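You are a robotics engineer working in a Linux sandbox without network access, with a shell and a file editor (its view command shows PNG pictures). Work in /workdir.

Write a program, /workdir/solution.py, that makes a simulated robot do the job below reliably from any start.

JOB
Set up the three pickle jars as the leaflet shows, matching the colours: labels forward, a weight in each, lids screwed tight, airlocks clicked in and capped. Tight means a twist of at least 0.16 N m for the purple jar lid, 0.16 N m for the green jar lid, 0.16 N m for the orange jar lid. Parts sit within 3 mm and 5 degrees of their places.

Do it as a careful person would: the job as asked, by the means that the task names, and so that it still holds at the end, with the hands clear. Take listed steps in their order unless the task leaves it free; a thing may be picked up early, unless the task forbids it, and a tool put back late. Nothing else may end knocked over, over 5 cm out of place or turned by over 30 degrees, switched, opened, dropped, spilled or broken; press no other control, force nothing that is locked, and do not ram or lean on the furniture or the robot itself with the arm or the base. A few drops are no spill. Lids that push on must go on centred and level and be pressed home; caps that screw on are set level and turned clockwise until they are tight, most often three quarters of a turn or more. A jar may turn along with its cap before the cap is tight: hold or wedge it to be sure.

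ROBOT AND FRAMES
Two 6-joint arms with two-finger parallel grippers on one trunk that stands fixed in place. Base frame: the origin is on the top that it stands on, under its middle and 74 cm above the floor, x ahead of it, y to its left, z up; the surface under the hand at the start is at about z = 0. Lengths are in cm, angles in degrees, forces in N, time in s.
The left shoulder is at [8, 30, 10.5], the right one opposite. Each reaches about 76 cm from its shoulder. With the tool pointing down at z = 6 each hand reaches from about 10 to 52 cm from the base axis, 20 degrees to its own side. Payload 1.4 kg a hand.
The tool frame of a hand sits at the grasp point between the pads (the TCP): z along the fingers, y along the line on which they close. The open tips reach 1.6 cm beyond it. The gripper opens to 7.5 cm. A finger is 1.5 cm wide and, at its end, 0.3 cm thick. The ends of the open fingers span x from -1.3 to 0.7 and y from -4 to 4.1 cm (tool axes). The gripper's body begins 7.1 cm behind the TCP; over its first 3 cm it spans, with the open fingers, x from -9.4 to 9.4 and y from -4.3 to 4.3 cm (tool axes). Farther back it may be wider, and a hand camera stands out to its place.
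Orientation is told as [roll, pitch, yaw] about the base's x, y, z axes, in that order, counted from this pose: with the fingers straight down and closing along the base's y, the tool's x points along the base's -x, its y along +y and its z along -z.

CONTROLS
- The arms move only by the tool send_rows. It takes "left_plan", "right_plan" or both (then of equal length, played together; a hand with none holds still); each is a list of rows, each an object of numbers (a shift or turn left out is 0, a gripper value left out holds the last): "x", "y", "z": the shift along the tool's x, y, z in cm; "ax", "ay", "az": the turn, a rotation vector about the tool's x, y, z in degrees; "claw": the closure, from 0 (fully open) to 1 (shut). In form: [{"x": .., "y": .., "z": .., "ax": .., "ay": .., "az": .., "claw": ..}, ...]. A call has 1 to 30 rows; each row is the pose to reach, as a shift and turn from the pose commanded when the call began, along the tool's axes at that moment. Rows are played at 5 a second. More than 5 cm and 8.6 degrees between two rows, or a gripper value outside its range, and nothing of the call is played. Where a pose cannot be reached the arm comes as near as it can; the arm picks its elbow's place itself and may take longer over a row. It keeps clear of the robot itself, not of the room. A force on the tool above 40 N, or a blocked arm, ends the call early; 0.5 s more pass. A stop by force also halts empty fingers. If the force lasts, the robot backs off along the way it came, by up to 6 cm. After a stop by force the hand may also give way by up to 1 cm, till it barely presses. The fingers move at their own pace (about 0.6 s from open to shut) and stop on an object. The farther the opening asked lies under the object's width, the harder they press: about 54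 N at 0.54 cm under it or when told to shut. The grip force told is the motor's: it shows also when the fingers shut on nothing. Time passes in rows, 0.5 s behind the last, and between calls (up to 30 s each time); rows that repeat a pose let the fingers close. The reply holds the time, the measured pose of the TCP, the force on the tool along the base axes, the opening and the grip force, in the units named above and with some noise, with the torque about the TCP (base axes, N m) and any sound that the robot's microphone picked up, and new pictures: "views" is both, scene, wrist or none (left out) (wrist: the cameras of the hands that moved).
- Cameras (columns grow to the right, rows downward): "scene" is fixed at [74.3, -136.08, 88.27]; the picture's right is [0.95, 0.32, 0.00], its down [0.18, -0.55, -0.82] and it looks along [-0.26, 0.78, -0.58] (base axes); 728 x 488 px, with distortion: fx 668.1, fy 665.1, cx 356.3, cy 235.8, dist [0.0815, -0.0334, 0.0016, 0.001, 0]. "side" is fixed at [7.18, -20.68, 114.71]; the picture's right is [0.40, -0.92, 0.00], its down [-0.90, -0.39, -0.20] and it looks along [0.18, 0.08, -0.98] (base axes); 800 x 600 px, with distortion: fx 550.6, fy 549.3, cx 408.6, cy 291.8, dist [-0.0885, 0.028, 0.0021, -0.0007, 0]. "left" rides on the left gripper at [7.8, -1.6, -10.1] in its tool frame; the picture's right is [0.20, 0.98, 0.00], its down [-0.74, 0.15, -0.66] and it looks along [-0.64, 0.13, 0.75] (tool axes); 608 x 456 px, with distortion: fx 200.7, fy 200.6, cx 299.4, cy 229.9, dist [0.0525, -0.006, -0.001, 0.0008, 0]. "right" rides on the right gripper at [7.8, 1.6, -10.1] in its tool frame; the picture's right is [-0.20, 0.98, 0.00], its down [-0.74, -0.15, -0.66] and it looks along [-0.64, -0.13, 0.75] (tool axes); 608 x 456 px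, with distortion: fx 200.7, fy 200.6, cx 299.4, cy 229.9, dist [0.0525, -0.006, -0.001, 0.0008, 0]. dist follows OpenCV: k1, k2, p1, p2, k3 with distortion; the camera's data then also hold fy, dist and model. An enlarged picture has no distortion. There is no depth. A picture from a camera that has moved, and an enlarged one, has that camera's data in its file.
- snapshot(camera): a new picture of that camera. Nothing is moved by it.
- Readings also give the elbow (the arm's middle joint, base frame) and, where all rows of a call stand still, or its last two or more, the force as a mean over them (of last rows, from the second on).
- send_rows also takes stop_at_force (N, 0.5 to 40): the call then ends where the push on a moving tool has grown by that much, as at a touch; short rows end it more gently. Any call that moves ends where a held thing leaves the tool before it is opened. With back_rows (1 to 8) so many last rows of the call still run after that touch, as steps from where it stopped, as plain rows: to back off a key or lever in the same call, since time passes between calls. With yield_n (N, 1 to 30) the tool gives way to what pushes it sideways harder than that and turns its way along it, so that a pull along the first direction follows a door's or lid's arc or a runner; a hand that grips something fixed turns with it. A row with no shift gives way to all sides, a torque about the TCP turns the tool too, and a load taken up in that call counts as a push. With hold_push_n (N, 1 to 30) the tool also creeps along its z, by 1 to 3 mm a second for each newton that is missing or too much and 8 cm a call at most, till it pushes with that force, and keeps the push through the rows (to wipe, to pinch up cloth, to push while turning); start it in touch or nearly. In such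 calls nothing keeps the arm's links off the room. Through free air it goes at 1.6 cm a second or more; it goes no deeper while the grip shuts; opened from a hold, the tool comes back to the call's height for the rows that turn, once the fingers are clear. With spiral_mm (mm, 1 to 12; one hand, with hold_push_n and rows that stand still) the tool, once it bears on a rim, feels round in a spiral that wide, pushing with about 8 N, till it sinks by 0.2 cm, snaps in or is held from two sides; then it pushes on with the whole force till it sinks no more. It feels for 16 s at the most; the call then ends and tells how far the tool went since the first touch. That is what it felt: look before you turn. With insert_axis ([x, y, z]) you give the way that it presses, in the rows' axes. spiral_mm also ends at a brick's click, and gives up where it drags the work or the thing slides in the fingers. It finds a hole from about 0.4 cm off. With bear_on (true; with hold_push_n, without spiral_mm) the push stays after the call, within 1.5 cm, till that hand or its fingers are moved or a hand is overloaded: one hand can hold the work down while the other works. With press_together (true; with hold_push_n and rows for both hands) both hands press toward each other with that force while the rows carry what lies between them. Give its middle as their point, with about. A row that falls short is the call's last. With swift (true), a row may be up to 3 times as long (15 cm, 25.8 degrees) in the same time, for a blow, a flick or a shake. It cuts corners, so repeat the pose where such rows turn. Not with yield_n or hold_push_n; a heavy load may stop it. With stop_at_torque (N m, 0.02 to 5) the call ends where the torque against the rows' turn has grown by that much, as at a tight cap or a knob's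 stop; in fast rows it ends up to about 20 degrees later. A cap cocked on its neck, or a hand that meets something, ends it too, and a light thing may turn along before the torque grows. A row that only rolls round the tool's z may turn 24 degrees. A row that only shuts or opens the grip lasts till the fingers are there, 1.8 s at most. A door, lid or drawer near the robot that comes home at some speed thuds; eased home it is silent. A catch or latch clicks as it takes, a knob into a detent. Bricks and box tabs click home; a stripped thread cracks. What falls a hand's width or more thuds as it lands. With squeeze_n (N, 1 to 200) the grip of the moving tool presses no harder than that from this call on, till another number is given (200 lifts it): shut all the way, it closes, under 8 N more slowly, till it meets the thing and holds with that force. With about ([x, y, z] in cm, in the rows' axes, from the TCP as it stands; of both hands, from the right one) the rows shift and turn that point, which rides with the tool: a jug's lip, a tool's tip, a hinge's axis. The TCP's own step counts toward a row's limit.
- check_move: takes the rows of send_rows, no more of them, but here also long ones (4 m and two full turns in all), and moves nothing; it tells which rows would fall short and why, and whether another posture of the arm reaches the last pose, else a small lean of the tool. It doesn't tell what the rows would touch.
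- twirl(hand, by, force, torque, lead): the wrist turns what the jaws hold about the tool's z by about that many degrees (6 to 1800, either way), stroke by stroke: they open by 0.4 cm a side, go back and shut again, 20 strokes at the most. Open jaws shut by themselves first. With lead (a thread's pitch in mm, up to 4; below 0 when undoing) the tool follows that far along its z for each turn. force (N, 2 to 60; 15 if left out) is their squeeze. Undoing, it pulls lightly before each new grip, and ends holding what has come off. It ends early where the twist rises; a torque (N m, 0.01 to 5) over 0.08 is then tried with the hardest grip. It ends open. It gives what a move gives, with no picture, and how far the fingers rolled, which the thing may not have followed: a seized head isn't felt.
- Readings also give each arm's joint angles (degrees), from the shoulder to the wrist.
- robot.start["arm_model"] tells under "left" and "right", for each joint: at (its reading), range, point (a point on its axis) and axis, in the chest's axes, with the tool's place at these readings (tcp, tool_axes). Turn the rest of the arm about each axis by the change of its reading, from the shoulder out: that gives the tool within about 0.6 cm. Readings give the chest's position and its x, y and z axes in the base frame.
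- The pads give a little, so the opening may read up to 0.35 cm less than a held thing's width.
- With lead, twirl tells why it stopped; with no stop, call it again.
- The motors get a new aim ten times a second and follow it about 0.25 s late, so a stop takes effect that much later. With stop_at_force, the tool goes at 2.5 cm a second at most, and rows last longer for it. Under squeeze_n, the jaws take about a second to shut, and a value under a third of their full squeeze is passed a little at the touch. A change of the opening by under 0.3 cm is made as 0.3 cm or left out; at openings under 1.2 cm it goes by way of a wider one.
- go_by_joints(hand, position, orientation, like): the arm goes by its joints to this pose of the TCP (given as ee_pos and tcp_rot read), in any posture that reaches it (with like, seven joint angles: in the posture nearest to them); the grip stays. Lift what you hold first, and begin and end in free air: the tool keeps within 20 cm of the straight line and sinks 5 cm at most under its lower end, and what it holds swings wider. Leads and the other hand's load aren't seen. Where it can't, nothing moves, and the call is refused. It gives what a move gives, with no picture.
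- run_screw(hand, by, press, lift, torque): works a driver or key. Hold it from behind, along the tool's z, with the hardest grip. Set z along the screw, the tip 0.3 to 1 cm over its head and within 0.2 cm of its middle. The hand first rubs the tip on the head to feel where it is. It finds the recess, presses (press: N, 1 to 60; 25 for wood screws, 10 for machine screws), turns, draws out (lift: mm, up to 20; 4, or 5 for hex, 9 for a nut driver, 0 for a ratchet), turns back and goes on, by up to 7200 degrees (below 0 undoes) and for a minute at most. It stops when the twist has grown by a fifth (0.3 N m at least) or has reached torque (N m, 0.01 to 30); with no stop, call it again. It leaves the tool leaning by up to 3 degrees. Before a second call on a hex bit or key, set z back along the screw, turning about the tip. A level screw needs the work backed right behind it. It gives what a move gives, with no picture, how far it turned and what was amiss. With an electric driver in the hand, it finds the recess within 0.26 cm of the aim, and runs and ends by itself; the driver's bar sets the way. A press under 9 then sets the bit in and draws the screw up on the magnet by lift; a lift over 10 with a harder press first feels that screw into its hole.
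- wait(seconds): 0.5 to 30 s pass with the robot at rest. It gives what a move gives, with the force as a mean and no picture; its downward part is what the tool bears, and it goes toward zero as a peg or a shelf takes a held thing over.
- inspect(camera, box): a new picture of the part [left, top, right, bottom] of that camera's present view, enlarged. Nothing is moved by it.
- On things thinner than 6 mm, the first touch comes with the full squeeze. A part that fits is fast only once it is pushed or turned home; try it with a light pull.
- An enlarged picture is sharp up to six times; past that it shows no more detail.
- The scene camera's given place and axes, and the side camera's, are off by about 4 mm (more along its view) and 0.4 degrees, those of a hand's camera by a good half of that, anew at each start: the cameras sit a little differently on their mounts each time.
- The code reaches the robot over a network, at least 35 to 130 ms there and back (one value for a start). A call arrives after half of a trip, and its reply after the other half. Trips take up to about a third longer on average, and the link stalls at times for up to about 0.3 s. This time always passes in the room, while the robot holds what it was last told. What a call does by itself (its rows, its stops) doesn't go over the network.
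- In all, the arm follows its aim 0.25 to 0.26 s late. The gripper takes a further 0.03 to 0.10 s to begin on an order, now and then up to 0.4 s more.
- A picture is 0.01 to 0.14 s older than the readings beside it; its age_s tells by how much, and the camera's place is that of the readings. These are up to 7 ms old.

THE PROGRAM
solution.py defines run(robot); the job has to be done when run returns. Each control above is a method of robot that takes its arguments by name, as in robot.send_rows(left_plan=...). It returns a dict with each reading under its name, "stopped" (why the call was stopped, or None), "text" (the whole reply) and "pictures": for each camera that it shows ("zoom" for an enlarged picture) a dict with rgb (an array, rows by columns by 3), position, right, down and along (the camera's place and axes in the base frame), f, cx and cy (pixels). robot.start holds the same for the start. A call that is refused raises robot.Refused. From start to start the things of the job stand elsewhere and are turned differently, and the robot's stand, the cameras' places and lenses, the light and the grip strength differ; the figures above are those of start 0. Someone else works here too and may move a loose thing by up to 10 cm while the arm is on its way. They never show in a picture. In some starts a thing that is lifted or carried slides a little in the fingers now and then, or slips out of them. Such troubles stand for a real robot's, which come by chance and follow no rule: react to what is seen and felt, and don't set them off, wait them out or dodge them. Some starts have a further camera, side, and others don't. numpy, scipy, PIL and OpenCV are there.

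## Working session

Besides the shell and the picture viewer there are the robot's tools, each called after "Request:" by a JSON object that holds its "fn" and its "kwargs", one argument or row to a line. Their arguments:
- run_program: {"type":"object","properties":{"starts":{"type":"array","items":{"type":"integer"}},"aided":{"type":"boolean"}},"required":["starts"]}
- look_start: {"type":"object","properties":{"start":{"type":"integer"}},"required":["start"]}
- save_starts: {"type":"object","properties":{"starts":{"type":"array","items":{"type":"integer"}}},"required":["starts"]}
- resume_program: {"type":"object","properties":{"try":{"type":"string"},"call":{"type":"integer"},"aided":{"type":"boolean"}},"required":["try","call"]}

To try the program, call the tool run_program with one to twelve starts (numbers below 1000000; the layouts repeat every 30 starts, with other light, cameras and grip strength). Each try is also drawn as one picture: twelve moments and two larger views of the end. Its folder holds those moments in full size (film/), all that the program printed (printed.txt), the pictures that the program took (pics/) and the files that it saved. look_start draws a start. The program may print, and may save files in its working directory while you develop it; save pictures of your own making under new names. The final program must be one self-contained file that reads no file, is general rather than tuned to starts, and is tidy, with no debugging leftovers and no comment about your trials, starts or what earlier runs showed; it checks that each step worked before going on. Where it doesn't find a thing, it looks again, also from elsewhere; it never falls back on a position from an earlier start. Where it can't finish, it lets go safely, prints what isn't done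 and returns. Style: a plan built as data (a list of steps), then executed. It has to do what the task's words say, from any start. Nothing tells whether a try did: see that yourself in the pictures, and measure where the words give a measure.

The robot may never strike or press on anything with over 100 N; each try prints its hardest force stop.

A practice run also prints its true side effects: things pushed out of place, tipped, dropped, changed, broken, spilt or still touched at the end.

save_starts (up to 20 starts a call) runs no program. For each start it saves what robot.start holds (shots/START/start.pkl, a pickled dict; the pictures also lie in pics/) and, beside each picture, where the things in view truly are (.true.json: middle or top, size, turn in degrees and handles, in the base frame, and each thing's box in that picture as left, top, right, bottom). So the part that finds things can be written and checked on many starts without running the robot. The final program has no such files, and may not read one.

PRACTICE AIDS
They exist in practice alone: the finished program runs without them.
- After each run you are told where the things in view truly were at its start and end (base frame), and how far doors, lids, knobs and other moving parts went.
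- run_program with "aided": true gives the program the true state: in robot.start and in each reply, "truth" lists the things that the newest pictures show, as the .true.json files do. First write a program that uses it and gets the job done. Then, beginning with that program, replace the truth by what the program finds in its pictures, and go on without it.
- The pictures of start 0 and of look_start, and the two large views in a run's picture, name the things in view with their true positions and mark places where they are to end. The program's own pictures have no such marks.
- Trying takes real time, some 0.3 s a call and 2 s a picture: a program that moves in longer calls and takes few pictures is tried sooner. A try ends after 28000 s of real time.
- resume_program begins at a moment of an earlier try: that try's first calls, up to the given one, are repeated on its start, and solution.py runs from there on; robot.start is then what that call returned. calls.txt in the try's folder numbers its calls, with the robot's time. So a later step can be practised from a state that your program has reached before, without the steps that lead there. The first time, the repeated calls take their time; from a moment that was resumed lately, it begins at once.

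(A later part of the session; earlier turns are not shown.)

```bash
cd /workdir; cat src/i_finder.py
```

```text
# ---------------------------------------------------------------- finding the things

# A weight may pass for a cap, but no cap for a weight; so the weight is tried first.
WANTED = [(kind, colour) for kind in ('lid', 'airlock', 'jar') for colour in COLOURS] + 3 * [('weight', None), ('cap', None)]
# The sets of pieces that tell a part from others of its colour, and how well one set and the whole have to fit.
TELLING = {'jar': ([[0, 1, 2]], 0.36), 'weight': ([[1]], 0.42), 'lid': ([[2], [3]], 0.45),
           'airlock': ([[0, 1, 2, 3]], 0.4), 'cap': ([[1], [2]], 0.48)}


def table_spots(step):
    """Spots of the table's plane about as far out as the arms reach."""
    spots = grid(np.arange(-4, 95, step), np.arange(-115, 115, step), (0,))
    return spots[np.min([norm(spots - base) for base in BASES.values()], 0) < 88]


def spots_round(middle, reach, step):
    return middle * [1, 1, 0] + grid(*2 * [np.arange(-reach, reach + 0.01, step)], (0,))


class Finder(Bench):
    def __init__(self, robot):
        super().__init__(robot)
        self.cameras = [FixedCamera(robot, name) for name in ('side', 'scene') if name in robot.start['pictures']]
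        self.pockets = {}  # each colour's x along the rack
        self.homes = []  # the stand as it was first seen, if it has been
        self.lost = []  # things as they were last thought to be, before they were dropped or found to be gone

    def missing(self):
        return list(collections.Counter(WANTED) - collections.Counter((thing.kind, thing.colour) for thing in self.things))

    def seat(self, kind, colour):
        return self.calibration.rack() @ frame([self.pockets[colour], 0, SHAPES[kind].seat])

    def fitted(self, kind, colour):
        return next((thing for thing in self.find(kind) if thing.pocket == colour), None)

    def on_table(self, kind, spots, tilts=None):
        """The poses in which a thing may lie at those of the spots that are free."""
        taken = ROBOT_SOLIDS + solids_of(self.things)
        return spread(stances(kind, tilts), spots[clearance(as_balls(spots[:, None] + Z), taken, 2.0) > 0.8])

    def places(self, kind):
        """The poses among which a thing is sought."""
        spots, rack = table_spots({'rack': 2, 'leaflet': 3, 'stand': 1.5}.get(kind, 0.8)), place(self.calibration.rack())
        if kind == 'rack':
            return spread(stances(kind), spots[(spots[:, 0] > 10) & (norm(spots) < 80)])
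        poses = self.on_table(kind, spots[norm(spots - rack) < 70])
        if kind == 'leaflet':
            return poses[(norm(place(poses) - rack) > 20) & ((unit(place(poses) - rack) * poses[:, :3, 1]).sum(1) > 0.75)]
        return poses

    def seek_large(self, kind, eyes):
        """Find the rack, the leaflet or the stand. True if it is known now."""
        if self.find(kind):
            return True
        thing = Thing(kind, None, np.eye(4))
        fits = [locate(self.view(eye, thing), thing, self.places(kind), 8, 5 if kind == 'leaflet' else 3) for eye in eyes]
        found = best_of(found for found in fits if found and found.quality > SEEN[kind] + 0.1 and found.in_sight > 0.45)
        if not found:
            return False
        thing.pose = found.pose
        self.things.append(thing)
        if kind == 'rack':
            self.calibration.state[-3:] = *place(thing.pose)[:2], bearing(thing.pose[:3, 0])
        elif kind == 'stand':
            self.homes = self.homes or [Thing(kind, None, thing.pose)]
            thing.pose = swung(thing.pose, 180 * (thing.pose[:3, 0] @ self.homes[0].pose[:3, 0] < 0))
        return True

    def identify(self, eye, colour, spot):
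        """Enlarge a spot. Returns the part of this colour (None: white) that it shows most likely, and the merit of that."""
        view = self.view(eye, Thing('cap', None, frame(spot)), spot + grid((-4.5, 4.5), (-4.5, 4.5), (0, 9 if colour else 2)))
        choices = [(None, -1)]
        for kind in dict.fromkeys(kind for kind, wanted in WANTED if wanted == colour):
            may_be_upset = any(old.kind == kind for old in self.lost)
            for tilt in SHAPES[kind].tilts[:None if may_be_upset else 1]:
                thing = Thing(kind, colour, frame(spot))
                found = self.locate_near(view, thing, spot, tilt)
                if found and found.in_sight > 0.45:
                    thing.pose = moved(found.pose, max(0, -thing.points(found.pose)[:, 2].min()) * Z)
                    if kind == 'jar':
                        note_labels(view, thing, found)
                    choices.append((thing, self.merit(thing, found)))
            if max(merit for _, merit in choices) > 0.05:
                break
        return max(choices, key=lambda choice: choice[1])

    def let_downs(self, thing):
        """How often a part like this has been thought to lie here, and was then missed."""
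        return sum(old.kind == thing.kind and norm(old.middle - thing.middle) < 2 and old.upset == thing.upset for old in self.lost)

    def merit(self, thing, found):
        """How convincing a fit of a part is: above 0 if it will do."""
        pieces, least = TELLING[thing.kind]
        merit = (found.quality + np.take(found.by_piece, pieces).mean(1).max()) / 2 - least - 0.1 * thing.upset
        return min(merit, merit * ramp(found.in_sight, 0.4, 0.75)) - 0.06 * self.let_downs(thing)

    def pocket_spots(self):
        """The middles of the pockets that are thought to be empty."""
        spots = apply(self.calibration.rack(), np.outer(POCKETS, X))
        return [spot for spot in spots if all(norm((thing.middle - spot)[:2]) > 2.5 for thing in self.things if thing.kind in PARTS)]

    def locate_near(self, view, thing, spot, tilt):
        """The best fit of a part that rests near a spot, on the table or in the pocket there; or None."""
        count = 3 if thing.kind in ROUND and tilt % 180 == 0 else 6
        pocket = next((pocket for pocket in self.pocket_spots() if norm(pocket - spot) < 2.5), None)
        if pocket is None:
            return locate(view, thing, self.on_table(thing.kind, spots_round(spot, 4, 0.4), [tilt]), count, 1.0)
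        poses = stances(thing.kind, (0, 25, 50, 180) if thing.kind == 'airlock' else [tilt])
        poses = spread(poses, spots_round(pocket, 0.5 if thing.kind == 'jar' else 2.5, 0.5) + POCKET_FLOOR * Z)
        on_tip = frame(spots_round(pocket, 1.3, 1.3) + POCKET_FLOOR * Z) if thing.kind == 'airlock' else ()
        return best_of([locate(view, thing, poses, count, 1.0), *(fit_resting(view, thing, pose, 0.6) for pose in on_tip)])

    def candidates(self, eye):
        """Give the parts, with their merits, that this eye sees where one of the missing ones may be."""
        tried = []
        for kind, colour in self.missing():
            if (kind, colour) not in self.missing():
                continue
            sought = Thing(kind, colour, np.eye(4))
            view = self.view(eye, sought)
            if colour is None:
                view.screens += [thing.points() for thing in self.find('rack') + self.find('stand')]
            poses = likely_poses(view, sought, self.places(kind), 3 if colour else 8, 5)
            pockets = [spot for spot in self.pocket_spots() if view.shows(view.pixel(spot)) and eye in self.cameras]
            for spot in [place(pose @ frame(sought.shape.middle * Z)) * [1, 1, 0] for pose in poses] + pockets:
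                if (kind, colour) in self.missing() and not any(old == colour and norm(at - spot) < 2.5 for old, at in tried):
                    tried.append((colour, spot))
                    yield self.identify(eye, colour, spot)

    def is_new(self, thing):
        """Whether a part is one of the missing ones, and at a free place."""
        others = solids_of(self.besides(*self.find('rack')))
        return (thing.kind, thing.colour) in self.missing() and clearance(as_balls(thing.middle), others) > 0.5

    def seek_parts(self, eyes, checked):
        """Find those of the missing parts that these eyes see; go closer to doubtful ones, and note the spots checked."""
        doubtful = []
        for eye in eyes:
            for thing, merit in self.candidates(eye):
                if merit > 0.12 and self.is_new(thing) and not thing.upset:
                    self.things.append(thing)
                elif merit > -0.1:
                    doubtful.append((thing, merit))
        for thing, merit in sorted(doubtful, key=lambda choice: -choice[1]):
            spot = thing.middle * [1, 1, 0]
            looks = sum(norm(spot - old) < 2.5 for old in checked)
            if self.is_new(thing) and looks < (3 if merit > -0.03 else 1):
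                checked.append(spot)
                self.allow_for_missing()
                with contextlib.suppress(Trouble):
                    arm = self.arm_for(spot)
                    self.engage(arm)
                    self.face(arm, thing.middle, 14, bearing(spot - BASES[arm.hand]) + (0, 70, -70)[looks], 15)
                    thing, merit = self.identify(arm, thing.colour, spot)
                if merit > 0 and self.is_new(thing):
                    self.things.append(thing)

    def allow_for_missing(self):
        """Keep the arms above the parts that may be anywhere."""
        height = max(({'jar': 9.6, 'airlock': 7.6}.get(kind, 2.5) for kind, _ in self.missing()), default=0)
        self.unseen = [block(200, 200, 0, height)] if height else []

    def eyes(self):
        return self.cameras + [arm for arm in self.arms.values() if arm.calibrated]

    def poses_to_search_from(self):
        """Move the arms to one pose after another, and give the eyes that have a new view each time."""
        yield self.eyes()
        for hand, outward in itertools.product(('right', 'left'), (-15, -45, PARKING)):
            with contextlib.suppress(Trouble):
                self.rise(self.arms[hand])
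                self.park(self.arms[hand], outward)
                yield self.eyes()
        for arm in (self.arms['right'], self.arms['left']):
            for distance, heading in itertools.product((45, 22, 65), range(-60, 91, 30)):
                spot = BASES[arm.hand] * [1, 1, 0] + distance * spin(Z, heading if arm.hand == 'right' else -heading)[:3, 0]
                if clearance(as_balls(spot + Z), self.walls + solids_of(self.find('leaflet'))) > 3:
                    with contextlib.suppress(Trouble):
                        self.engage(arm)
                        self.face(arm, spot, 22, tilt=10)
                        yield [arm]

    def search(self):
        """Look from ever new places until no part is missing."""
        checked = []
        for eyes in self.poses_to_search_from():
            self.seek_large('stand', eyes)
            self.seek_parts(eyes, checked)
            self.allow_for_missing()
            if not self.missing():
                return self.fence_in()
        self.unseen = []
        raise NotFound('not found: ' + ', '.join(str(Thing(*wanted, None)) for wanted in self.missing()))

    def forget(self, thing):
        self.things.remove(thing)
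        self.lost.append(thing)

    def lose(self, thing):
        self.forget(thing)
        raise Trouble(f'the {thing} is no longer where it was')

    def review(self, *exempt):
        """Check with the fixed cameras that the loose things are where they were."""
        unchecked = [thing for thing in self.besides(*exempt) if thing.loose and not self.let_downs(thing)]
        for camera in self.cameras:
            view = camera.look() if unchecked else None
            for thing in unchecked[:]:
                view.screens = self.screens(thing)
                if view.shows(view.pixel(thing.points())).all() and view.hides(thing.points()).mean() < 0.1:
                    poses = spread(thing.pose[None], spots_round(0 * Z, 0.8, 0.4))
                    if contrasts(view, likeness(view, thing), thing.kind, poses).max() > 0.2:
                        unchecked.remove(thing)
                    elif all(self.measure(eye, thing) is None for eye in self.cameras):
                        self.lose(thing)

    def read_label(self, jar):
        """Turn a jar's frame so that its label is in front."""
        def sure():
            return np.ptp(np.sort(jar.labels)[-2:]) > 0.6

        for camera in self.cameras:
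            if not sure():
                self.measure(camera, jar, 0.5)
        arm = self.arm_for(jar.middle)
        azimuths = bearing(jar.pose[:3, 1]) + 90 * np.arange(4)
        for face in np.argsort(np.abs(wrapped(azimuths - bearing(jar.middle - BASES[arm.hand])))):
            if not sure() and jar.labels[face] > -0.7:
                with contextlib.suppress(Trouble):
                    self.engage(arm)
                    self.face(arm, jar.middle, 10, azimuths[face], 25)
                    self.measure(arm, jar)
        face = np.argmax(jar.labels)
        jar.pose, jar.labels = jar.pose @ FACES[face], np.roll(jar.labels, -face)

    def align(self, camera):
        """Correct a fixed camera's pose, so that it sees the rack where the arm does."""
        rack, = self.find('rack')
        view = self.view(camera, rack, rack.points() + 3 * np.sign(rack.points() - rack.middle))
        leeway = freedom(rack.pose, place(camera.pose), camera.pose[:3, :3], [0.6, 0.6, 0.7], [0.4] * 3)
        found = fit(view, rack, rack.pose, leeway, search_reaches(3 * view.focal[0] / view.depth(rack.middle)))
        if found.quality > SEEN['rack'] and found.in_sight > 0.3:
            camera.pose = rack.pose @ np.linalg.inv(found.pose) @ camera.pose

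    def read_rack(self):
        """Turn the rack's frame so that its labels are in front, and tell the pockets by their colours."""
        rack, = self.find('rack')
        leaflet, = self.find('leaflet')
        labels = np.zeros((2, 3, 3))
        likelier = 180 * ((leaflet.middle - rack.middle) @ rack.pose[:3, 1] < 0)
        for along, side in itertools.product((0, -8, 8), (likelier, likelier + 180)):
            with contextlib.suppress(Trouble):
                arm = self.arm_for(place(rack.pose @ spin(Z, side) @ frame(-40 * Y)))
                self.engage(arm)
                self.face(arm, place(rack.pose @ spin(Z, side) @ frame([along, -4.5, 1])), 12, bearing(rack.pose[:3, 1]) + side)
                seen = self.sight_rack(arm)
                labels += rack_labels(self.view(arm, rack), rack.pose if seen is None else seen)
            labelled = labels[..., :2].max(1).sum(1)  # by purple and green alone, as bare wood may pass for orange
            face = labelled.argmax()
            (best, order), (second, _), *_ = sorted(
                ((labels[face, range(3), order].sum(), order) for order in itertools.permutations(range(3))), reverse=True)
            if min(np.ptp(labelled), best - second) > 0.2:
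                self.calibration.state[-1] += 180 * face
                rack.pose = self.calibration.rack()
                self.pockets = {COLOURS[colour]: x for colour, x in zip(order, POCKETS)}
                return
        raise Trouble("the rack's labels cannot be made out")

    def survey(self):
        """Find the rack and the leaflet, and learn the errors of the right arm and the fixed cameras."""
        self.things, self.unseen = [], [block(200, 200, 0, 9.6)]
        for outward in (None, PARKING, -15, -45):
            for arm in self.arms.values() if outward else ():
                with contextlib.suppress(Trouble):
                    self.park(arm, outward)
            if self.seek_large('rack', self.cameras) and any(
                    self.seek_large('leaflet', eyes) for eyes in (self.cameras, self.arms.values())):
                break
        else:
            raise Trouble('the rack and the leaflet are not both in sight')
        self.fence_in()
        self.park(self.arms['left'])
        self.calibrate(self.arms['right'])
        self.park(self.arms['right'])
        for camera in self.cameras:
            self.align(camera)
```

```bash
cd /workdir; cat src/j_handling.py
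```

```text
# ---------------------------------------------------------------- taking things up and bringing them somewhere

SQUEEZE = {'jar': 50, 'weight': 40, 'lid': 40, 'airlock': 40, 'cap': 20, 'stand': 40}
TIPPING = {'jar': 0, 'weight': 48, 'lid': 15, 'cap': 15}  # a lean from which a part safely drops onto its foot


class Handler(Finder):
    def __init__(self, robot):
        super().__init__(robot)
        self.under_way = []  # things for which others are being cleared away

    def among(self, things):
        """For each arm, the solids that it has to keep clear of among these things."""
        return {arm: self.solids(arm, things) for arm in self.arms.values()}

    def rests(self, thing, others, tilt=None):
        """Poses, by spot and yaw, amid the things and so on the table, at the spots where a thing has room."""
        amid = cv2.convexHull(np.float32([other.middle[:2] for other in self.things] + [base[:2] for base in BASES.values()]))
        spots = np.array([spot for spot in grid(np.arange(8, 70, 4), np.arange(-72, 72, 4))
                          if cv2.pointPolygonTest(amid, tuple(spot), True) > 0])
        poses = resting(thing, spots, np.arange(0, 360, 30.0), tilt)
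        room = room_round(thing, poses, ROBOT_SOLIDS + solids_of(others + self.homes))
        return poses[np.argsort(-room.max(1))[:max(12, (room.max(1) > 3.5).sum())]]

    def next_move(self, thing, goals, extras, others):
        """The next move that brings a thing nearer to one of the goals among these other things, or None."""
        return cheapest_move(thing, goals, extras, self.rests(thing, others), self.among(others))

    def bring(self, thing, goals, extras):
        """Take a thing up so that it can go to one of the goals. Returns the move that has begun."""
        for _ in range(30):
            self.review(thing)
            if thing.kind == 'jar' and not thing.upset:
                self.read_label(thing)
            move = self.next_move(thing, goals, extras, self.besides(thing))
            if move is None:
                self.get_at(thing, goals, extras)
            elif self.pick(thing, move):
                if move.final:
                    return move
                self.put_down(move.arm, move.end[None])
        raise Trouble(f'the {thing} could not be taken up')

    def shift(self, thing, goals, extras=0.0):
        """Put a thing on the table at one of the goals."""
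        move = self.bring(thing, goals, np.reshape(extras, (-1, 1)))
        self.put_down(move.arm, move.end[None])

    def approach(self, arm, thing, hover, opening):
        """Go to a pose over a thing and measure it. Returns its pose, or None if it lies otherwise than planned."""
        self.engage(arm)
        arm.set_opening(opening)
        self.travel(arm, hover)
        return self.sight(arm, thing, 1.0)

    def sight(self, arm, thing, doubt):
        """The pose of a thing under the hand, or None if it lies otherwise than was thought."""
        before = thing.pose @ frame(thing.shape.middle * Z)
        seen = self.measure(arm, thing, doubt)
        if seen is None:
            arm.shunned.append(arm.tool)
            self.lose(thing)
        change = between(before, thing.pose @ frame(thing.shape.middle * Z))
        if norm(change[:3]) < 1.0 and norm(change[3:]) < 6:
            return None if thing.labels.argmax() else seen
        thing.labels = 0.5 * thing.labels
        return None

    def take(self, arm, thing, pose, grasp, squeeze):
        """Come down on a thing that lies at this pose, and shut the fingers on it."""
        arm.settle(moved(pose @ grasp, 0.5 * Z), 0.4)
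        arm.settle(pose @ grasp, 0.15)
        arm.grip(thing, squeeze, width_for(thing, grasp))
        arm.held, arm.hold = thing, np.linalg.inv(arm.tool) @ pose
        arm.hold[1, 3] -= place(arm.hold @ grasp @ frame(Z))[1]
        arm.first_hold = arm.hold

    def pick(self, thing, move):
        """Take a thing and lift it. False if that has to be planned anew."""
        arm, rise = move.arm, RISE[thing.kind] * Z
        thing.pose = move.start
        seen = self.approach(arm, thing, moved(move.tools[0], rise), opening_for(thing, move.grasp))
        if seen is None:
            return False
        arm.settle(moved(seen @ move.grasp, rise), 0.2)
        seen = self.sight(arm, thing, 0.5)
        if seen is None:
            return False
        arm.shunned.append(move.tools[0])
        self.take(arm, thing, seen, move.grasp, SQUEEZE[thing.kind])
        arm.shunned.pop()
        arm.withdraw(3 * Z)
        self.measure_held(arm)
        shift, turn = slide(arm.first_hold, arm.hold)
        if shift > 1.0 or turn > 12:
            if thing.points(seen)[:, 2].min() > RACK_TOP:
                self.set_aside(arm)
            else:
                self.touch_down(arm, seen)
        return arm.held is not None

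    def easiest(self, arm, ends, extras=0.0):
        """Of these poses, the one to which the arm best brings its load as that sits in the fingers."""
        grasp = np.linalg.inv(arm.hold)
        tools, solids, opening = ends @ grasp, self.solids(arm), opening_for(arm.held, grasp)
        costs = extras + hardship(arm, tools, opening, solids, 0.1) + 0.3 * hardship(arm, moved(tools, 3 * Z), opening, solids, 0.1)
        if not np.isfinite(costs.min()):
            raise Askew(f'the {arm.held} sits too askew in the fingers')
        return ends[costs.argmin()]

    def carry(self, arm, ends, height, extras=0.0):
        """Bring the load to a height over the easiest of these poses, which is returned."""
        end = self.easiest(arm, ends, extras)
        self.travel(arm, moved(end @ np.linalg.inv(arm.hold), height * Z))
        self.measure_held(arm)
        return self.easiest(arm, end[None])

    def lower(self, arm, pose, height, tolerance):
        """Bring the load to a height over a pose close by."""
        arm.settle(moved(pose @ np.linalg.inv(arm.hold), height * Z), tolerance)

    def let_go(self, arm):
        arm.check_load()
        thing = arm.held
        thing.pose, arm.held = arm.load, None
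        arm.release(min(FULLY_OPEN, arm.opening + (0.75 if thing.kind == 'weight' else 1.65)))
        arm.withdraw(RISE[thing.kind] * Z)

    def put_down(self, arm, ends, extras=0.0):
        try:
            end = self.carry(arm, ends, 3, extras)
        except Askew:
            arm.hold = arm.first_hold
            end = self.easiest(arm, ends, extras)
            self.travel(arm, moved(end @ np.linalg.inv(arm.hold), 4 * Z))
        self.touch_down(arm, end)

    def touch_down(self, arm, end):
        """Lower the load until it rests on the table at about this pose, and let it go."""
        thing = arm.held
        with contextlib.suppress(Trouble):
            self.lower(arm, end, 0.7, 0.25)
        arm.check_load()
        arm.press(2)
        self.let_go(arm)
        tips = thing.kind in ROUND and 12 < lean(end) < 60
        thing.pose = frame(place(end) * [1, 1, 0]) if tips else end
        self.sight(arm, thing, 1.0)

    def set_aside(self, arm):
        """Put the load down at a free spot close by."""
        thing = arm.held
        rests = self.rests(thing, self.besides(thing)).reshape(-1, 4, 4)
        room = room_round(thing, rests, self.solids(arm))
        self.put_down(arm, rests, np.where(room < 0.5, np.inf, 3 * ramp(room, 3.5, 0) + 0.03 * norm(place(rests) - place(arm.tool))))

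    def set_upright(self):
        """Turn the parts that have fallen over back onto their feet; those on their heads by way of their sides."""
        for thing in self.things * 2:
            if thing.upset:
                tilt = 90 if lean(thing.pose) > 150 else TIPPING[thing.kind]
                rests = self.rests(thing, self.besides(thing), tilt).reshape(-1, 4, 4)
                self.shift(thing, rests, 0.03 * norm(place(rests) - thing.middle))

    def recover(self):
        """After trouble, get both hands empty and clear of things."""
        for arm in self.arms.values():
            arm.take(self.robot.wait(seconds=0.5))
            if arm.has_lost_load:
                self.forget(arm.held)
                arm.held = None
            elif arm.gripping and not arm.held and arm.opening > 0.5:
                arm.set_opening(arm.opening + 1.6)
            self.rise(arm)
            if arm.held:
                self.measure_held(arm)
                self.set_aside(arm)

    def get_at(self, thing, goals, extras):
        """Drag a thing that cannot be taken up where it lies, or clear away something that is in the way."""
        ends = np.array([thing.middle, place(goals[0])])
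        near = sorted((other for other in self.besides(thing, *self.under_way) if other.loose),
                      key=lambda other: min(solid.distance(ends).min() for solid in other.solids()))
        for away in [[]] + [[other] for other in near[:5]] + [near[:count] for count in (2, 3, 5, len(near))]:
            others = self.besides(thing, *away)
            action = away and self.next_move(thing, goals, extras, others) or cheapest_drag(thing, self.among(others))
            if action:
                return self.clear_for(thing, action, away) if away else self.drag(thing, action)
        self.forget(thing)
        raise Trouble(f'the {thing} is out of reach')

    def clear_for(self, thing, action, blockers):
        """Set aside the one of the blockers that is most in the way of an action."""
        arm, tools = action.arm, action.tools
        needed = np.concatenate([carried(tools, hand_balls(arm.hand, FULLY_OPEN)), arm_balls(arm.hand, backward(arm.hand, tools))], 1)
        needed = np.vstack([*needed, as_balls(thing.points())])
        blocker = min(blockers, key=lambda other: clearance(needed, other.solids(), 20))
        rests = self.rests(blocker, self.besides(blocker)).reshape(-1, 4, 4)
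        gaps = np.array([clearance(needed, blocker.solids(rest), 6) for rest in rests])
        if blocker.kind == 'stand':
            gaps[rests[:, :3, 0] @ self.homes[0].pose[:3, 0] < 0.2] = 0
        self.under_way.append(thing)
        try:
            self.shift(blocker, rests, np.where(gaps < 2, np.inf, 6 - gaps + 0.03 * norm(place(rests) - blocker.middle)))
        finally:
            self.under_way.pop()

    def drag(self, thing, drag):
        arm = drag.arm
        seen = self.approach(arm, thing, drag.tools[1], 0)
        if seen is None:
            return
        hook = moved(drag.hook, thing.middle * [1, 1, 0] + (place(seen) - place(thing.pose)))
        arm.settle(moved(hook, 0.6 * Z), 0.3)
        arm.press(2)
        arm.move(moved(arm.tool, drag.pull), 0.3, **arm.pushing(2))
        arm.withdraw(4 * Z)
        for pose in moved(thing.pose, np.outer((1, 0.5, 0), drag.gain)):
            thing.pose = pose
            if self.measure(arm, thing, 1.5) is not None:
                return
        self.lose(thing)
```

```bash
cd /workdir; cat src/k_job.py
```

```text
# ---------------------------------------------------------------- the job

# How each part is set on its seat: how high over it the hand stops, the push that follows, how high the part then
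# rests, and from what height on it must have caught on the rim.
SETTING = {'jar': (0.5, 3, 0, 0.85), 'weight': (0.3, 1.5, 0, 1.5), 'lid': (1.1, 3, 0.8, 0.94),
           'airlock': (0.25, 0, 0.15, 0.55), 'cap': (0.15, 3, 0, 0.55)}
TWIST = 0.3  # N m; well over the 0.16 that count as tight
THREAD = 700  # about how far a lid turns from resting on its thread to tight
CENTRED = 0.13  # how near to its jar's axis a weight is set
SHIFTED = 0.24  # from how far off that axis it is set anew, though the lid is on
ATTEMPTS = 10
BACKED_OFF = frame(-3.5 * Z)
# Where a part is aimed at, from its seat, in one try after another.
GROPING = np.vstack([np.zeros((2, 3)), 0.25 * spin(Z, [0, 180, 60, 240, 120, 300])[:, :3, 0]])


class Job(Handler):
    def __init__(self, robot):
        super().__init__(robot)
        self.reopened = None  # the colour of a jar that is being opened and closed again
        self.flaws = []  # what has been done, but not as well as asked

    def entries(self, thing, colour):
        """The poses from which a part goes into its seat."""
        return likenesses(thing, moved(self.seat(thing.kind, colour), (thing.shape.entry + 0.5) * Z))

    def order(self):
        """The pockets, beginning with the one that the others would stand in front of."""
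        return sorted(COLOURS, key=lambda colour: -min(norm(place(self.seat('jar', colour)) - base) for base in BASES.values()))

    def in_its_turn(self, thing, colour):
        """The other things as they will stand when a part's turn comes."""
        turns = list(itertools.product(PARTS, self.order()))
        before = turns[:turns.index((thing.kind, colour))]
        return ([Thing(kind, pocket, self.seat(kind, pocket), pocket) for kind, pocket in before]
                + [other for other in self.besides(thing) if (other.kind, other.colour) not in before
                   and other.kind not in ('stand', *PARTS[:PARTS.index(thing.kind)])] + self.homes)

    def lay_out(self):
        """Fetch the parts that would be hard to reach once the jars stand in the rack."""
        for thing in sorted((thing for thing in self.things if thing.kind in PARTS and thing.loose),
                            key=lambda thing: min(norm(thing.middle - base) for base in BASES.values())):
            colour = thing.colour or self.order()[-1]
            solids = self.among(self.in_its_turn(thing, colour))
            if taking_cost(thing, solids) < 5:
                continue
            rests = self.rests(thing, self.besides(thing))
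            parking = {arm: grasp_costs(arm, thing, rests.reshape(-1, 4, 4), solids[arm]) for arm in solids}
            ending = {arm: grasp_costs(arm, thing, self.entries(thing, colour), solids[arm]) + fitting_costs(thing) for arm in solids}
            self.shift(thing, rests.reshape(-1, 4, 4), onward_costs(thing, rests, parking, ending))

    def aim(self, arm, kind, colour):
        """A seat as the arm has to aim at it from here, and how surely: 2 by the part under it, 1 by the rack, else 0."""
        rack, off = self.sight_rack(arm), None
        seat = self.seat(kind, colour) if rack is None else rack @ frame([self.pockets[colour], 0, SHAPES[kind].seat])
        if kind == 'lid' and arm.held:
            off = self.neck_offset(arm, self.fitted('jar', colour), seat)
        elif kind in ('airlock', 'cap') and place(arm.camera)[2] > SHAPES['lid'].seat + 3.3:
            lid = self.measure(arm, self.fitted('lid', colour), 0.4)
            if lid is not None and lean(lid) < 3:
                off = place(lid) + (SHAPES[kind].seat - SHAPES['lid'].seat) * Z - place(seat)
        if off is not None and norm(off[:2]) < 0.6 and abs(off[2]) < 0.7:
            return moved(seat, off), 2
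        return seat, int(rack is not None)

    def neck_offset(self, arm, jar, seat):
        """How far from a lid's seat the neck of its jar is seen, or None. Along the view that counts by half."""
        down = frame((jar.shape.seat - SHAPES['lid'].seat) * Z)
        view = self.view(arm, jar, apply(seat, rings((3.5, -3), (3.5, 3))))
        glass = best_of(fit(view, jar, start, freedom(start, place(seat), np.eye(3), [0.25, 0.25, 0.1], [0.5, 0.5, 2]))
                        for start in moved(seat @ down, GROPING[1:]))
        off = (place(glass.pose @ np.linalg.inv(down)) - place(seat)) * [1, 1, 0]
        ray = unit((place(seat) - place(view.pose)) * [1, 1, 0])
        return off - ray * (off @ ray) / 2 if glass.quality > 0.5 and glass.in_sight > 0.1 else None

    def line_up(self, arm, colour, entry, offset):
        """Bring the load close over its seat, turned like the entry pose. Returns the pose that it is to sink to."""
        thing = arm.held
        turn = bearing(entry[:3, 0]) - bearing(self.seat(thing.kind, colour)[:3, 0])
        too_low = thing.shape.seat + 4.5 - place(arm.camera)[2]  # seen edge-on, a seat's distance is unsure
        if too_low > 0:
            with contextlib.suppress(Trouble):
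                arm.settle(moved(arm.tool, too_low * Z), 0.4)
        aims = []
        for tolerance in (0.15, 0.1):
            aims.insert(0, self.aim(arm, thing.kind, colour))
            seat = moved(swung(max(aims, key=lambda aim: aim[1])[0], turn), offset)
            self.lower(arm, seat, thing.shape.entry + 0.6, tolerance)
            self.measure_held(arm)
        if thing.labels.argmax():
            raise Trouble(f'the label of the {thing} is not in front')
        self.lower(arm, seat, thing.shape.entry + 0.3, 0.07)
        return seat

    def sink(self, arm, seat):
        """Lower the load into its seat. False if it has come down on the rim, or beside it."""
        height, push, _, caught = SETTING[arm.held.kind]
        if arm.held.kind in ROUND:
            arm.squeeze(LIGHT)
        with contextlib.suppress(Trouble):
            self.lower(arm, seat, height, 0.07 if arm.held.kind == 'weight' else 0.2)
            if push:
                arm.press(push)
        arm.check_load()
        if arm.held.kind == 'airlock' and norm((place(arm.load) - place(self.seat('airlock', arm.held.colour)))[:2]) > 0.8:
            return False
        return place(arm.load)[2] - place(seat)[2] < caught

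    def insert(self, arm, colour):
        """Bring the load to its seat and sink it in. Returns the seat as the arm sees it."""
        entry = self.carry(arm, self.entries(arm.held, colour), 1.5)
        for offset in GROPING:
            seat = self.line_up(arm, colour, entry, offset)
            if self.sink(arm, seat):
                return moved(seat, -offset)
            arm.withdraw(1.5 * Z)
            self.measure_held(arm)
        raise Trouble(f'the {arm.held} does not go in')

    def put_in(self, kind, colour):
        """Set a part on its seat, unless it is there."""
        if self.fitted(kind, colour):
            return
        parts = [thing for thing in self.find(kind) if thing.loose and thing.colour in (None, colour)]
        thing = min(parts, key=lambda thing: taking_cost(thing, self.among(self.besides(thing))))
        arm = self.bring(thing, self.entries(thing, colour), fitting_costs(thing)).arm
        snaps, rest = arm.snaps, SETTING[kind][2] * Z
        try:
            seat = self.insert(arm, colour)
            self.let_go(arm)
        except Slipped:
            seat = self.seat(kind, colour)
            if norm((place(arm.load) - place(seat))[:2]) > 4:
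                raise
            arm.held = None  # it may have fallen onto its seat
            arm.withdraw(RISE[kind] * Z)
        thing.pose, thing.pocket, thing.clicked = moved(self.seat(kind, colour), rest), colour, arm.snaps > snaps
        self.confirm(arm, thing, moved(seat, rest))

    def confirm(self, arm, thing, expected):
        """Check that a part that has been let go stands at its place; in doubt, from other sides too."""
        astray = []
        for turn in (None, 0, 50, -50):
            if turn is not None:
                self.face(arm, thing.middle, 8, bearing(thing.middle - BASES[arm.hand]) + turn)
                expected = thing.pose
            seen = self.measure(arm, thing, 0.5)
            seen = self.find_cocked(arm, thing) if seen is None else seen
            if seen is not None:
                off = place(seen) - place(expected)
                if norm(off[:2]) < (0.9 if thing.kind == 'weight' else 0.45) and abs(off[2]) < 0.6 and lean(seen) < 7:
                    return
                astray.append(seen)
            if len(astray) == 2:
                break
        if not astray:
            self.lose(thing)
        thing.pose, thing.pocket = astray[-1], None
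        raise Trouble(f'the {thing} does not sit right')

    def reach_over(self, thing, height, tilts, opening):
        """Get an arm close to gripping a fitted part at a height, by the easiest of the tilts, the first being liked best.

        Returns the arm, the gripping pose, and where the part is seen.
        """
        azimuths, slants = grid(AZIMUTHS, tilts).T
        choices = frame(place(thing.pose) + height * Z) @ facing(azimuths, slants) @ frame(-Z)
        solids = self.among(self.besides(thing, self.fitted('jar', thing.pocket)))
        costs = {arm: hardship(arm, np.stack([choices, choices @ BACKED_OFF], 1), opening, solids[arm]) @ [1, 0.3]
                 + np.abs(slants - tilts[0]) / 15 + 3 * (not arm.calibrated) for arm in solids}
        arm = min(costs, key=lambda arm: costs[arm].min())
        if not np.isfinite(costs[arm].min()):
            raise Trouble(f'the {thing} is out of reach')
        tool = choices[costs[arm].argmin()]
        self.engage(arm)
        arm.set_opening(opening)
        self.travel(arm, tool @ BACKED_OFF)
        seen = self.measure(arm, thing, 0.5)
        if seen is None:
            arm.shunned.append(tool)
            self.confirm(arm, thing, thing.pose)
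            raise Trouble(f'the {thing} cannot be made out from this side')
        return arm, tool, seen

    def off_centre(self, arm, weight):
        """Where a weight is seen, and how far from the axis of its jar; that is None unless both are made out."""
        jar, points = self.fitted('jar', weight.pocket), weight.points()
        view = self.view(arm, weight, points + 0.75 * np.sign(points - weight.middle))
        disc = best_of(fit_resting(view, weight, moved(weight.pose, shift), 0.25) for shift in GROPING[1:])
        view.screens.append(weight.points(disc.pose))
        shift = place(disc.pose) - place(weight.pose)
        starts = moved(jar.pose, [shift, shift * Z])
        glass = best_of(fit(view, jar, start, freedom(start, place(disc.pose), np.eye(3), [0.25, 0.25, 0.05], [1, 1, 2]))
                        for start in starts)
        axis = place(glass.pose @ frame((weight.shape.seat - jar.shape.seat + 0.45) * Z))
        sure = min(disc.quality, glass.quality) > 0.5
        return place(disc.pose), view.offset(place(disc.pose @ frame(0.45 * Z)), axis) if sure else None

    def put_weight_in(self, colour):
        """Put a weight in a jar. It has play there, so it is taken anew and set right until it lies in the middle."""
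        self.put_in('weight', colour)
        weight = self.fitted('weight', colour)
        arm, tool, _ = self.reach_over(weight, weight.shape.grip_z + 0.2, (22, 17, 27, 32, 40), 2.2)
        grasp, swerve = np.linalg.inv(weight.pose) @ tool, np.zeros(3)
        for count in range(5):
            seen, off = self.off_centre(arm, weight)
            if off is None or not CENTRED + 0.015 * count < norm(off) < 0.9:
                return
            swerve += 0.6 * off * (count > 0)
            seat, _ = self.aim(arm, 'weight', colour)
            pose = moved(weight.pose, [*seen[:2], place(seat)[2]] - place(weight.pose))
            arm.settle(moved(pose @ grasp, 1.5 * Z), 0.1)
            self.take(arm, weight, pose, grasp, LIGHT)
            self.sink(arm, moved(pose, -off - swerve))
            self.let_go(arm)
            weight.pose = self.seat('weight', colour)

    def stroke(self, arm, lid, point):
        """The tool poses of the longest clockwise turn about a point on the lid."""
        azimuths = bearing(point - BASES[arm.hand]) + np.arange(60, -61, -5)
        strokes = []
        for tilt in (20, 25, 15, 30, 35, 40, 45):
            tools = frame(point) @ facing(azimuths, tilt) @ frame(-Z)
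            easy = hardship(arm, tools, FULLY_OPEN, self.solids(arm, self.besides(lid))) < 3
            strokes += [tools[list(run)] for fine, run in itertools.groupby(range(len(tools)), easy.__getitem__) if fine]
        longest = max(strokes, key=lambda tools: min(len(tools), 19), default=())
        if len(longest) < 5:
            raise Trouble(f'there is no room to turn the {lid}')
        return longest

    def turn_lid(self, lid, way):
        """Turn a lid stroke by stroke: down until it resists twice at the start of a stroke (way 1), or up till it is free (-1).

        The grip is light while the lid runs easily. Returns the arm.
        """
        arm, _, seen = self.reach_over(lid, lid.shape.grip_z, (20, 30, 40), FULLY_OPEN)
        point, first, stops = place(seen) + lid.shape.grip_z * Z, lid.turned, 0
        tools = self.stroke(arm, lid, point)[::way]
        self.travel(arm, within_limits(arm, tools[0] @ BACKED_OFF))
        while True:
            if lid.turned > first + 2 * THREAD or stops > 3:
                raise Trouble(f'the {lid} does not turn as it should')
            sunk = SETTING['lid'][2] * np.diff(np.clip([first, lid.turned], 0, THREAD)) / THREAD
            arm.settle(moved(tools[0], -sunk * Z), 0.15)
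            arm.grip(lid, LIGHT)
            if stops or lid.turned > THREAD or way < 0 and lid.turned == first:
                arm.squeeze(30)
            start = arm.tool
            turns = turned(start, np.outer(-5 * way * np.arange(1, len(tools)), Z), point)
            stopped = arm.follow(turns, stop_at_torque=TWIST if way > 0 else 5 * TWIST, **arm.pushing(3))
            angle = norm(between(start, arm.tool)[3:])
            lid.turned += way * angle
            stops = stops + 1 if 'torque' in (stopped or '') and angle < 20 else 0
            arm.release(7.2)
            if stops == 2 and way > 0 or lid.turned < -90:
                break
            arm.follow(np.array([*turns[:int(angle / 5)][::-1], start]))
        arm.withdraw(RISE['lid'] * Z)
        lid.pose = moved(self.seat('lid', lid.pocket), (way < 0) * SETTING['lid'][2] * Z)
        return arm

    def take_lid_off(self, colour):
        lid, = self.find('lid', colour)
        if lid.pocket:
            self.turn_lid(lid, -1)
            lid.pocket, lid.turned = None, 0.0
        if place(lid.pose)[2] > POCKET_FLOOR + SHAPES['jar'].grip_z:
            rests = self.rests(lid, self.besides(lid)).reshape(-1, 4, 4)
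            self.shift(lid, rests, 0.03 * norm(place(rests) - lid.middle))

    def screw_lid(self, colour):
        self.put_in('lid', colour)
        lid = self.fitted('lid', colour)
        arm = self.turn_lid(lid, 1)
        self.confirm(arm, lid, self.aim(arm, 'lid', colour)[0])

    def under_lid(self, colour):
        """How far a weight lies from the axis of its closed jar, as it is seen through the glass from the sides."""
        weight, lid = self.fitted('weight', colour), self.fitted('lid', colour)
        points = np.vstack([weight.points(), lid.points()])
        arm = self.arm_for(weight.middle)
        self.engage(arm)
        stiffness, pull, sightings = np.eye(2) / 0.4 ** 2, np.zeros(2), 0
        for turn in (-50, 50, 0, -25, 25):
            self.face(arm, weight.middle, 7, bearing(weight.middle - BASES[arm.hand]) + turn, 40)
            view = self.view(arm, lid, points + np.sign(points - weight.middle))
            top = best_of(fit_resting(view, lid, moved(lid.pose, shift), 0.3) for shift in GROPING[1:])
            view.screens.append(lid.points(top.pose))
            due = frame(place(top.pose) + (weight.shape.seat - lid.shape.seat) * Z)
            disc = best_of(fit(view, weight, start, freedom(start, place(start), np.eye(3), [0.25, 0.25, 0.05], [0.3] * 3),
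                               (10, 6, 4, 3)) for start in moved(due, GROPING[1:]))
            if top.quality > 0.25 and disc.quality > SEEN['weight']:
                ray = unit(place(due) - place(view.pose))
                sureness = spin(Z, bearing(ray))[:2, :2] * [ray[2] ** 2 / 0.025, 1 / 0.05]  # along the view, and across it
                stiffness += sureness @ sureness.T
                pull += sureness @ sureness.T @ view.offset(place(disc.pose), place(due))[:2]
                sightings += 1
            if sightings >= 2 and abs(norm(np.linalg.solve(stiffness, pull)) - SHIFTED) > 0.06:
                break
        return norm(np.linalg.solve(stiffness, pull))

    def check_weight(self, colour):
        """Open a jar, set its weight right and close it again, if the weight has shifted while the lid went on."""
        for count in itertools.count():
            if self.reopened != colour and self.under_lid(colour) < SHIFTED + 0.02 * count:
                return
            if count == 3:
                return self.flaws.append(f'The weight in the {colour} jar does not stay in the middle.')
            self.reopened = colour
            self.take_lid_off(colour)
            self.put_weight_in(colour)
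            self.screw_lid(colour)
            self.reopened = None

    def click_airlock(self, colour):
        """Set the airlock into its grommet, take it anew from above and press it home."""
        self.put_in('airlock', colour)
        airlock = self.fitted('airlock', colour)
        if airlock.clicked:
            return
        opening = airlock.shape.grip_width + PLAY['airlock']
        arm, tool, seen = self.reach_over(airlock, 5.6, (15, 10, 20, 30, 40), opening)
        arm.settle(moved(tool, place(seen @ frame(5.6 * Z)) - place(airlock.pose) - 5.6 * Z), 0.1)
        arm.grip(airlock, LIGHT)
        arm.squeeze(200)
        snaps = arm.snaps
        arm.bear_down(32)
        airlock.clicked = arm.snaps > snaps
        arm.release(opening)
        arm.withdraw(3 * Z)
        if not airlock.clicked:
            raise Trouble(f'the {airlock} has not clicked')
        airlock.pose = self.seat('airlock', colour)

    def put_stand_back(self):
        """Put the airlock stand back, if it has been set aside or pushed."""
        for stand, home in zip(self.find('stand'), self.homes):
            change = between(home.pose, stand.pose)
            if norm(change[:3]) > 3 or norm(change[3:]) > 18:
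                self.shift(stand, home.pose[None])

    def check_stand(self):
        """Look at the airlock stand anew, and put it back if need be."""
        self.clear_hands()
        for stand in self.find('stand'):
            self.things.remove(stand)
            if not self.seek_large('stand', self.cameras) and any(self.measure(eye, stand) is not None for eye in self.cameras):
                self.things.append(stand)
        if self.homes and not any(self.seek_large('stand', eyes) for eyes in self.poses_to_search_from()):
            raise Trouble('the airlock stand is not in sight')
        self.put_stand_back()

    def empty_hands(self):
        """Set down, straight below, whatever is still held."""
        for arm in self.arms.values():
            if arm.held:
                arm.move(moved(arm.tool, -place(arm.tool)[2] * Z), 0.5, stop_at_force=GENTLE)
                self.let_go(arm)

    def clear_hands(self):
        for arm in self.arms.values():
            self.park(arm)

    def plan(self):
        """The steps of the job, each as what it is to do and a call that does it."""
        per_jar = [('stand the {} jar in its pocket, label forward', functools.partial(self.put_in, 'jar')),
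                   ('put a weight in the {} jar', self.put_weight_in),
                   ('screw the {} lid on', self.screw_lid),
                   ('see that the weight lies in the middle of the {} jar', self.check_weight),
                   ('click the {} airlock in', self.click_airlock),
                   ('cap the {} airlock', functools.partial(self.put_in, 'cap'))]
        return [('bring the parts within reach', self.lay_out),
                ('put the airlock stand back', self.put_stand_back),
                *((text.format(colour), functools.partial(action, colour)) for text, action in per_jar for colour in self.order()),
                ('see that the airlock stand is at its place', self.check_stand),
                ('take the hands away', self.clear_hands)]

    def attempt(self, action):
        """Do a step, anew after any trouble. Returns the last trouble if it stays undone."""
        trouble = None
        for _ in range(ATTEMPTS):
            try:
                if trouble:
                    self.recover()
                if self.arms['right'].calibrated and (trouble or self.missing()):
                    self.search()
                    self.set_upright()
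                return action()
            except (Trouble, self.robot.Refused) as error:
                if isinstance(trouble, NotFound) and isinstance(error, NotFound):
                    return error
                trouble = error
        return trouble

    def execute(self, steps):
        """Do the steps in their order. True if all are done."""
        for index, (_, action) in enumerate(steps):
            trouble = self.attempt(action)
            if trouble:
                self.give_up()
                print(f'Stopped, because {trouble}. Not done:', *(text for text, _ in steps[index:]), sep='\n- ')
                return False
        return True

    def give_up(self):
        for action in (self.recover, self.put_stand_back, self.empty_hands, self.clear_hands):
            with contextlib.suppress(Trouble, self.robot.Refused):
                action()


def run(robot):
    job = Job(robot)
    looking = [('find the rack', job.survey), ("read the rack's labels", job.read_rack)]
    if job.execute(looking) and job.execute(job.plan()) and not job.flaws:
        print('The three jars are set up.')
    else:
        print(*job.flaws, 'The job is not finished.', sep='\n')
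```

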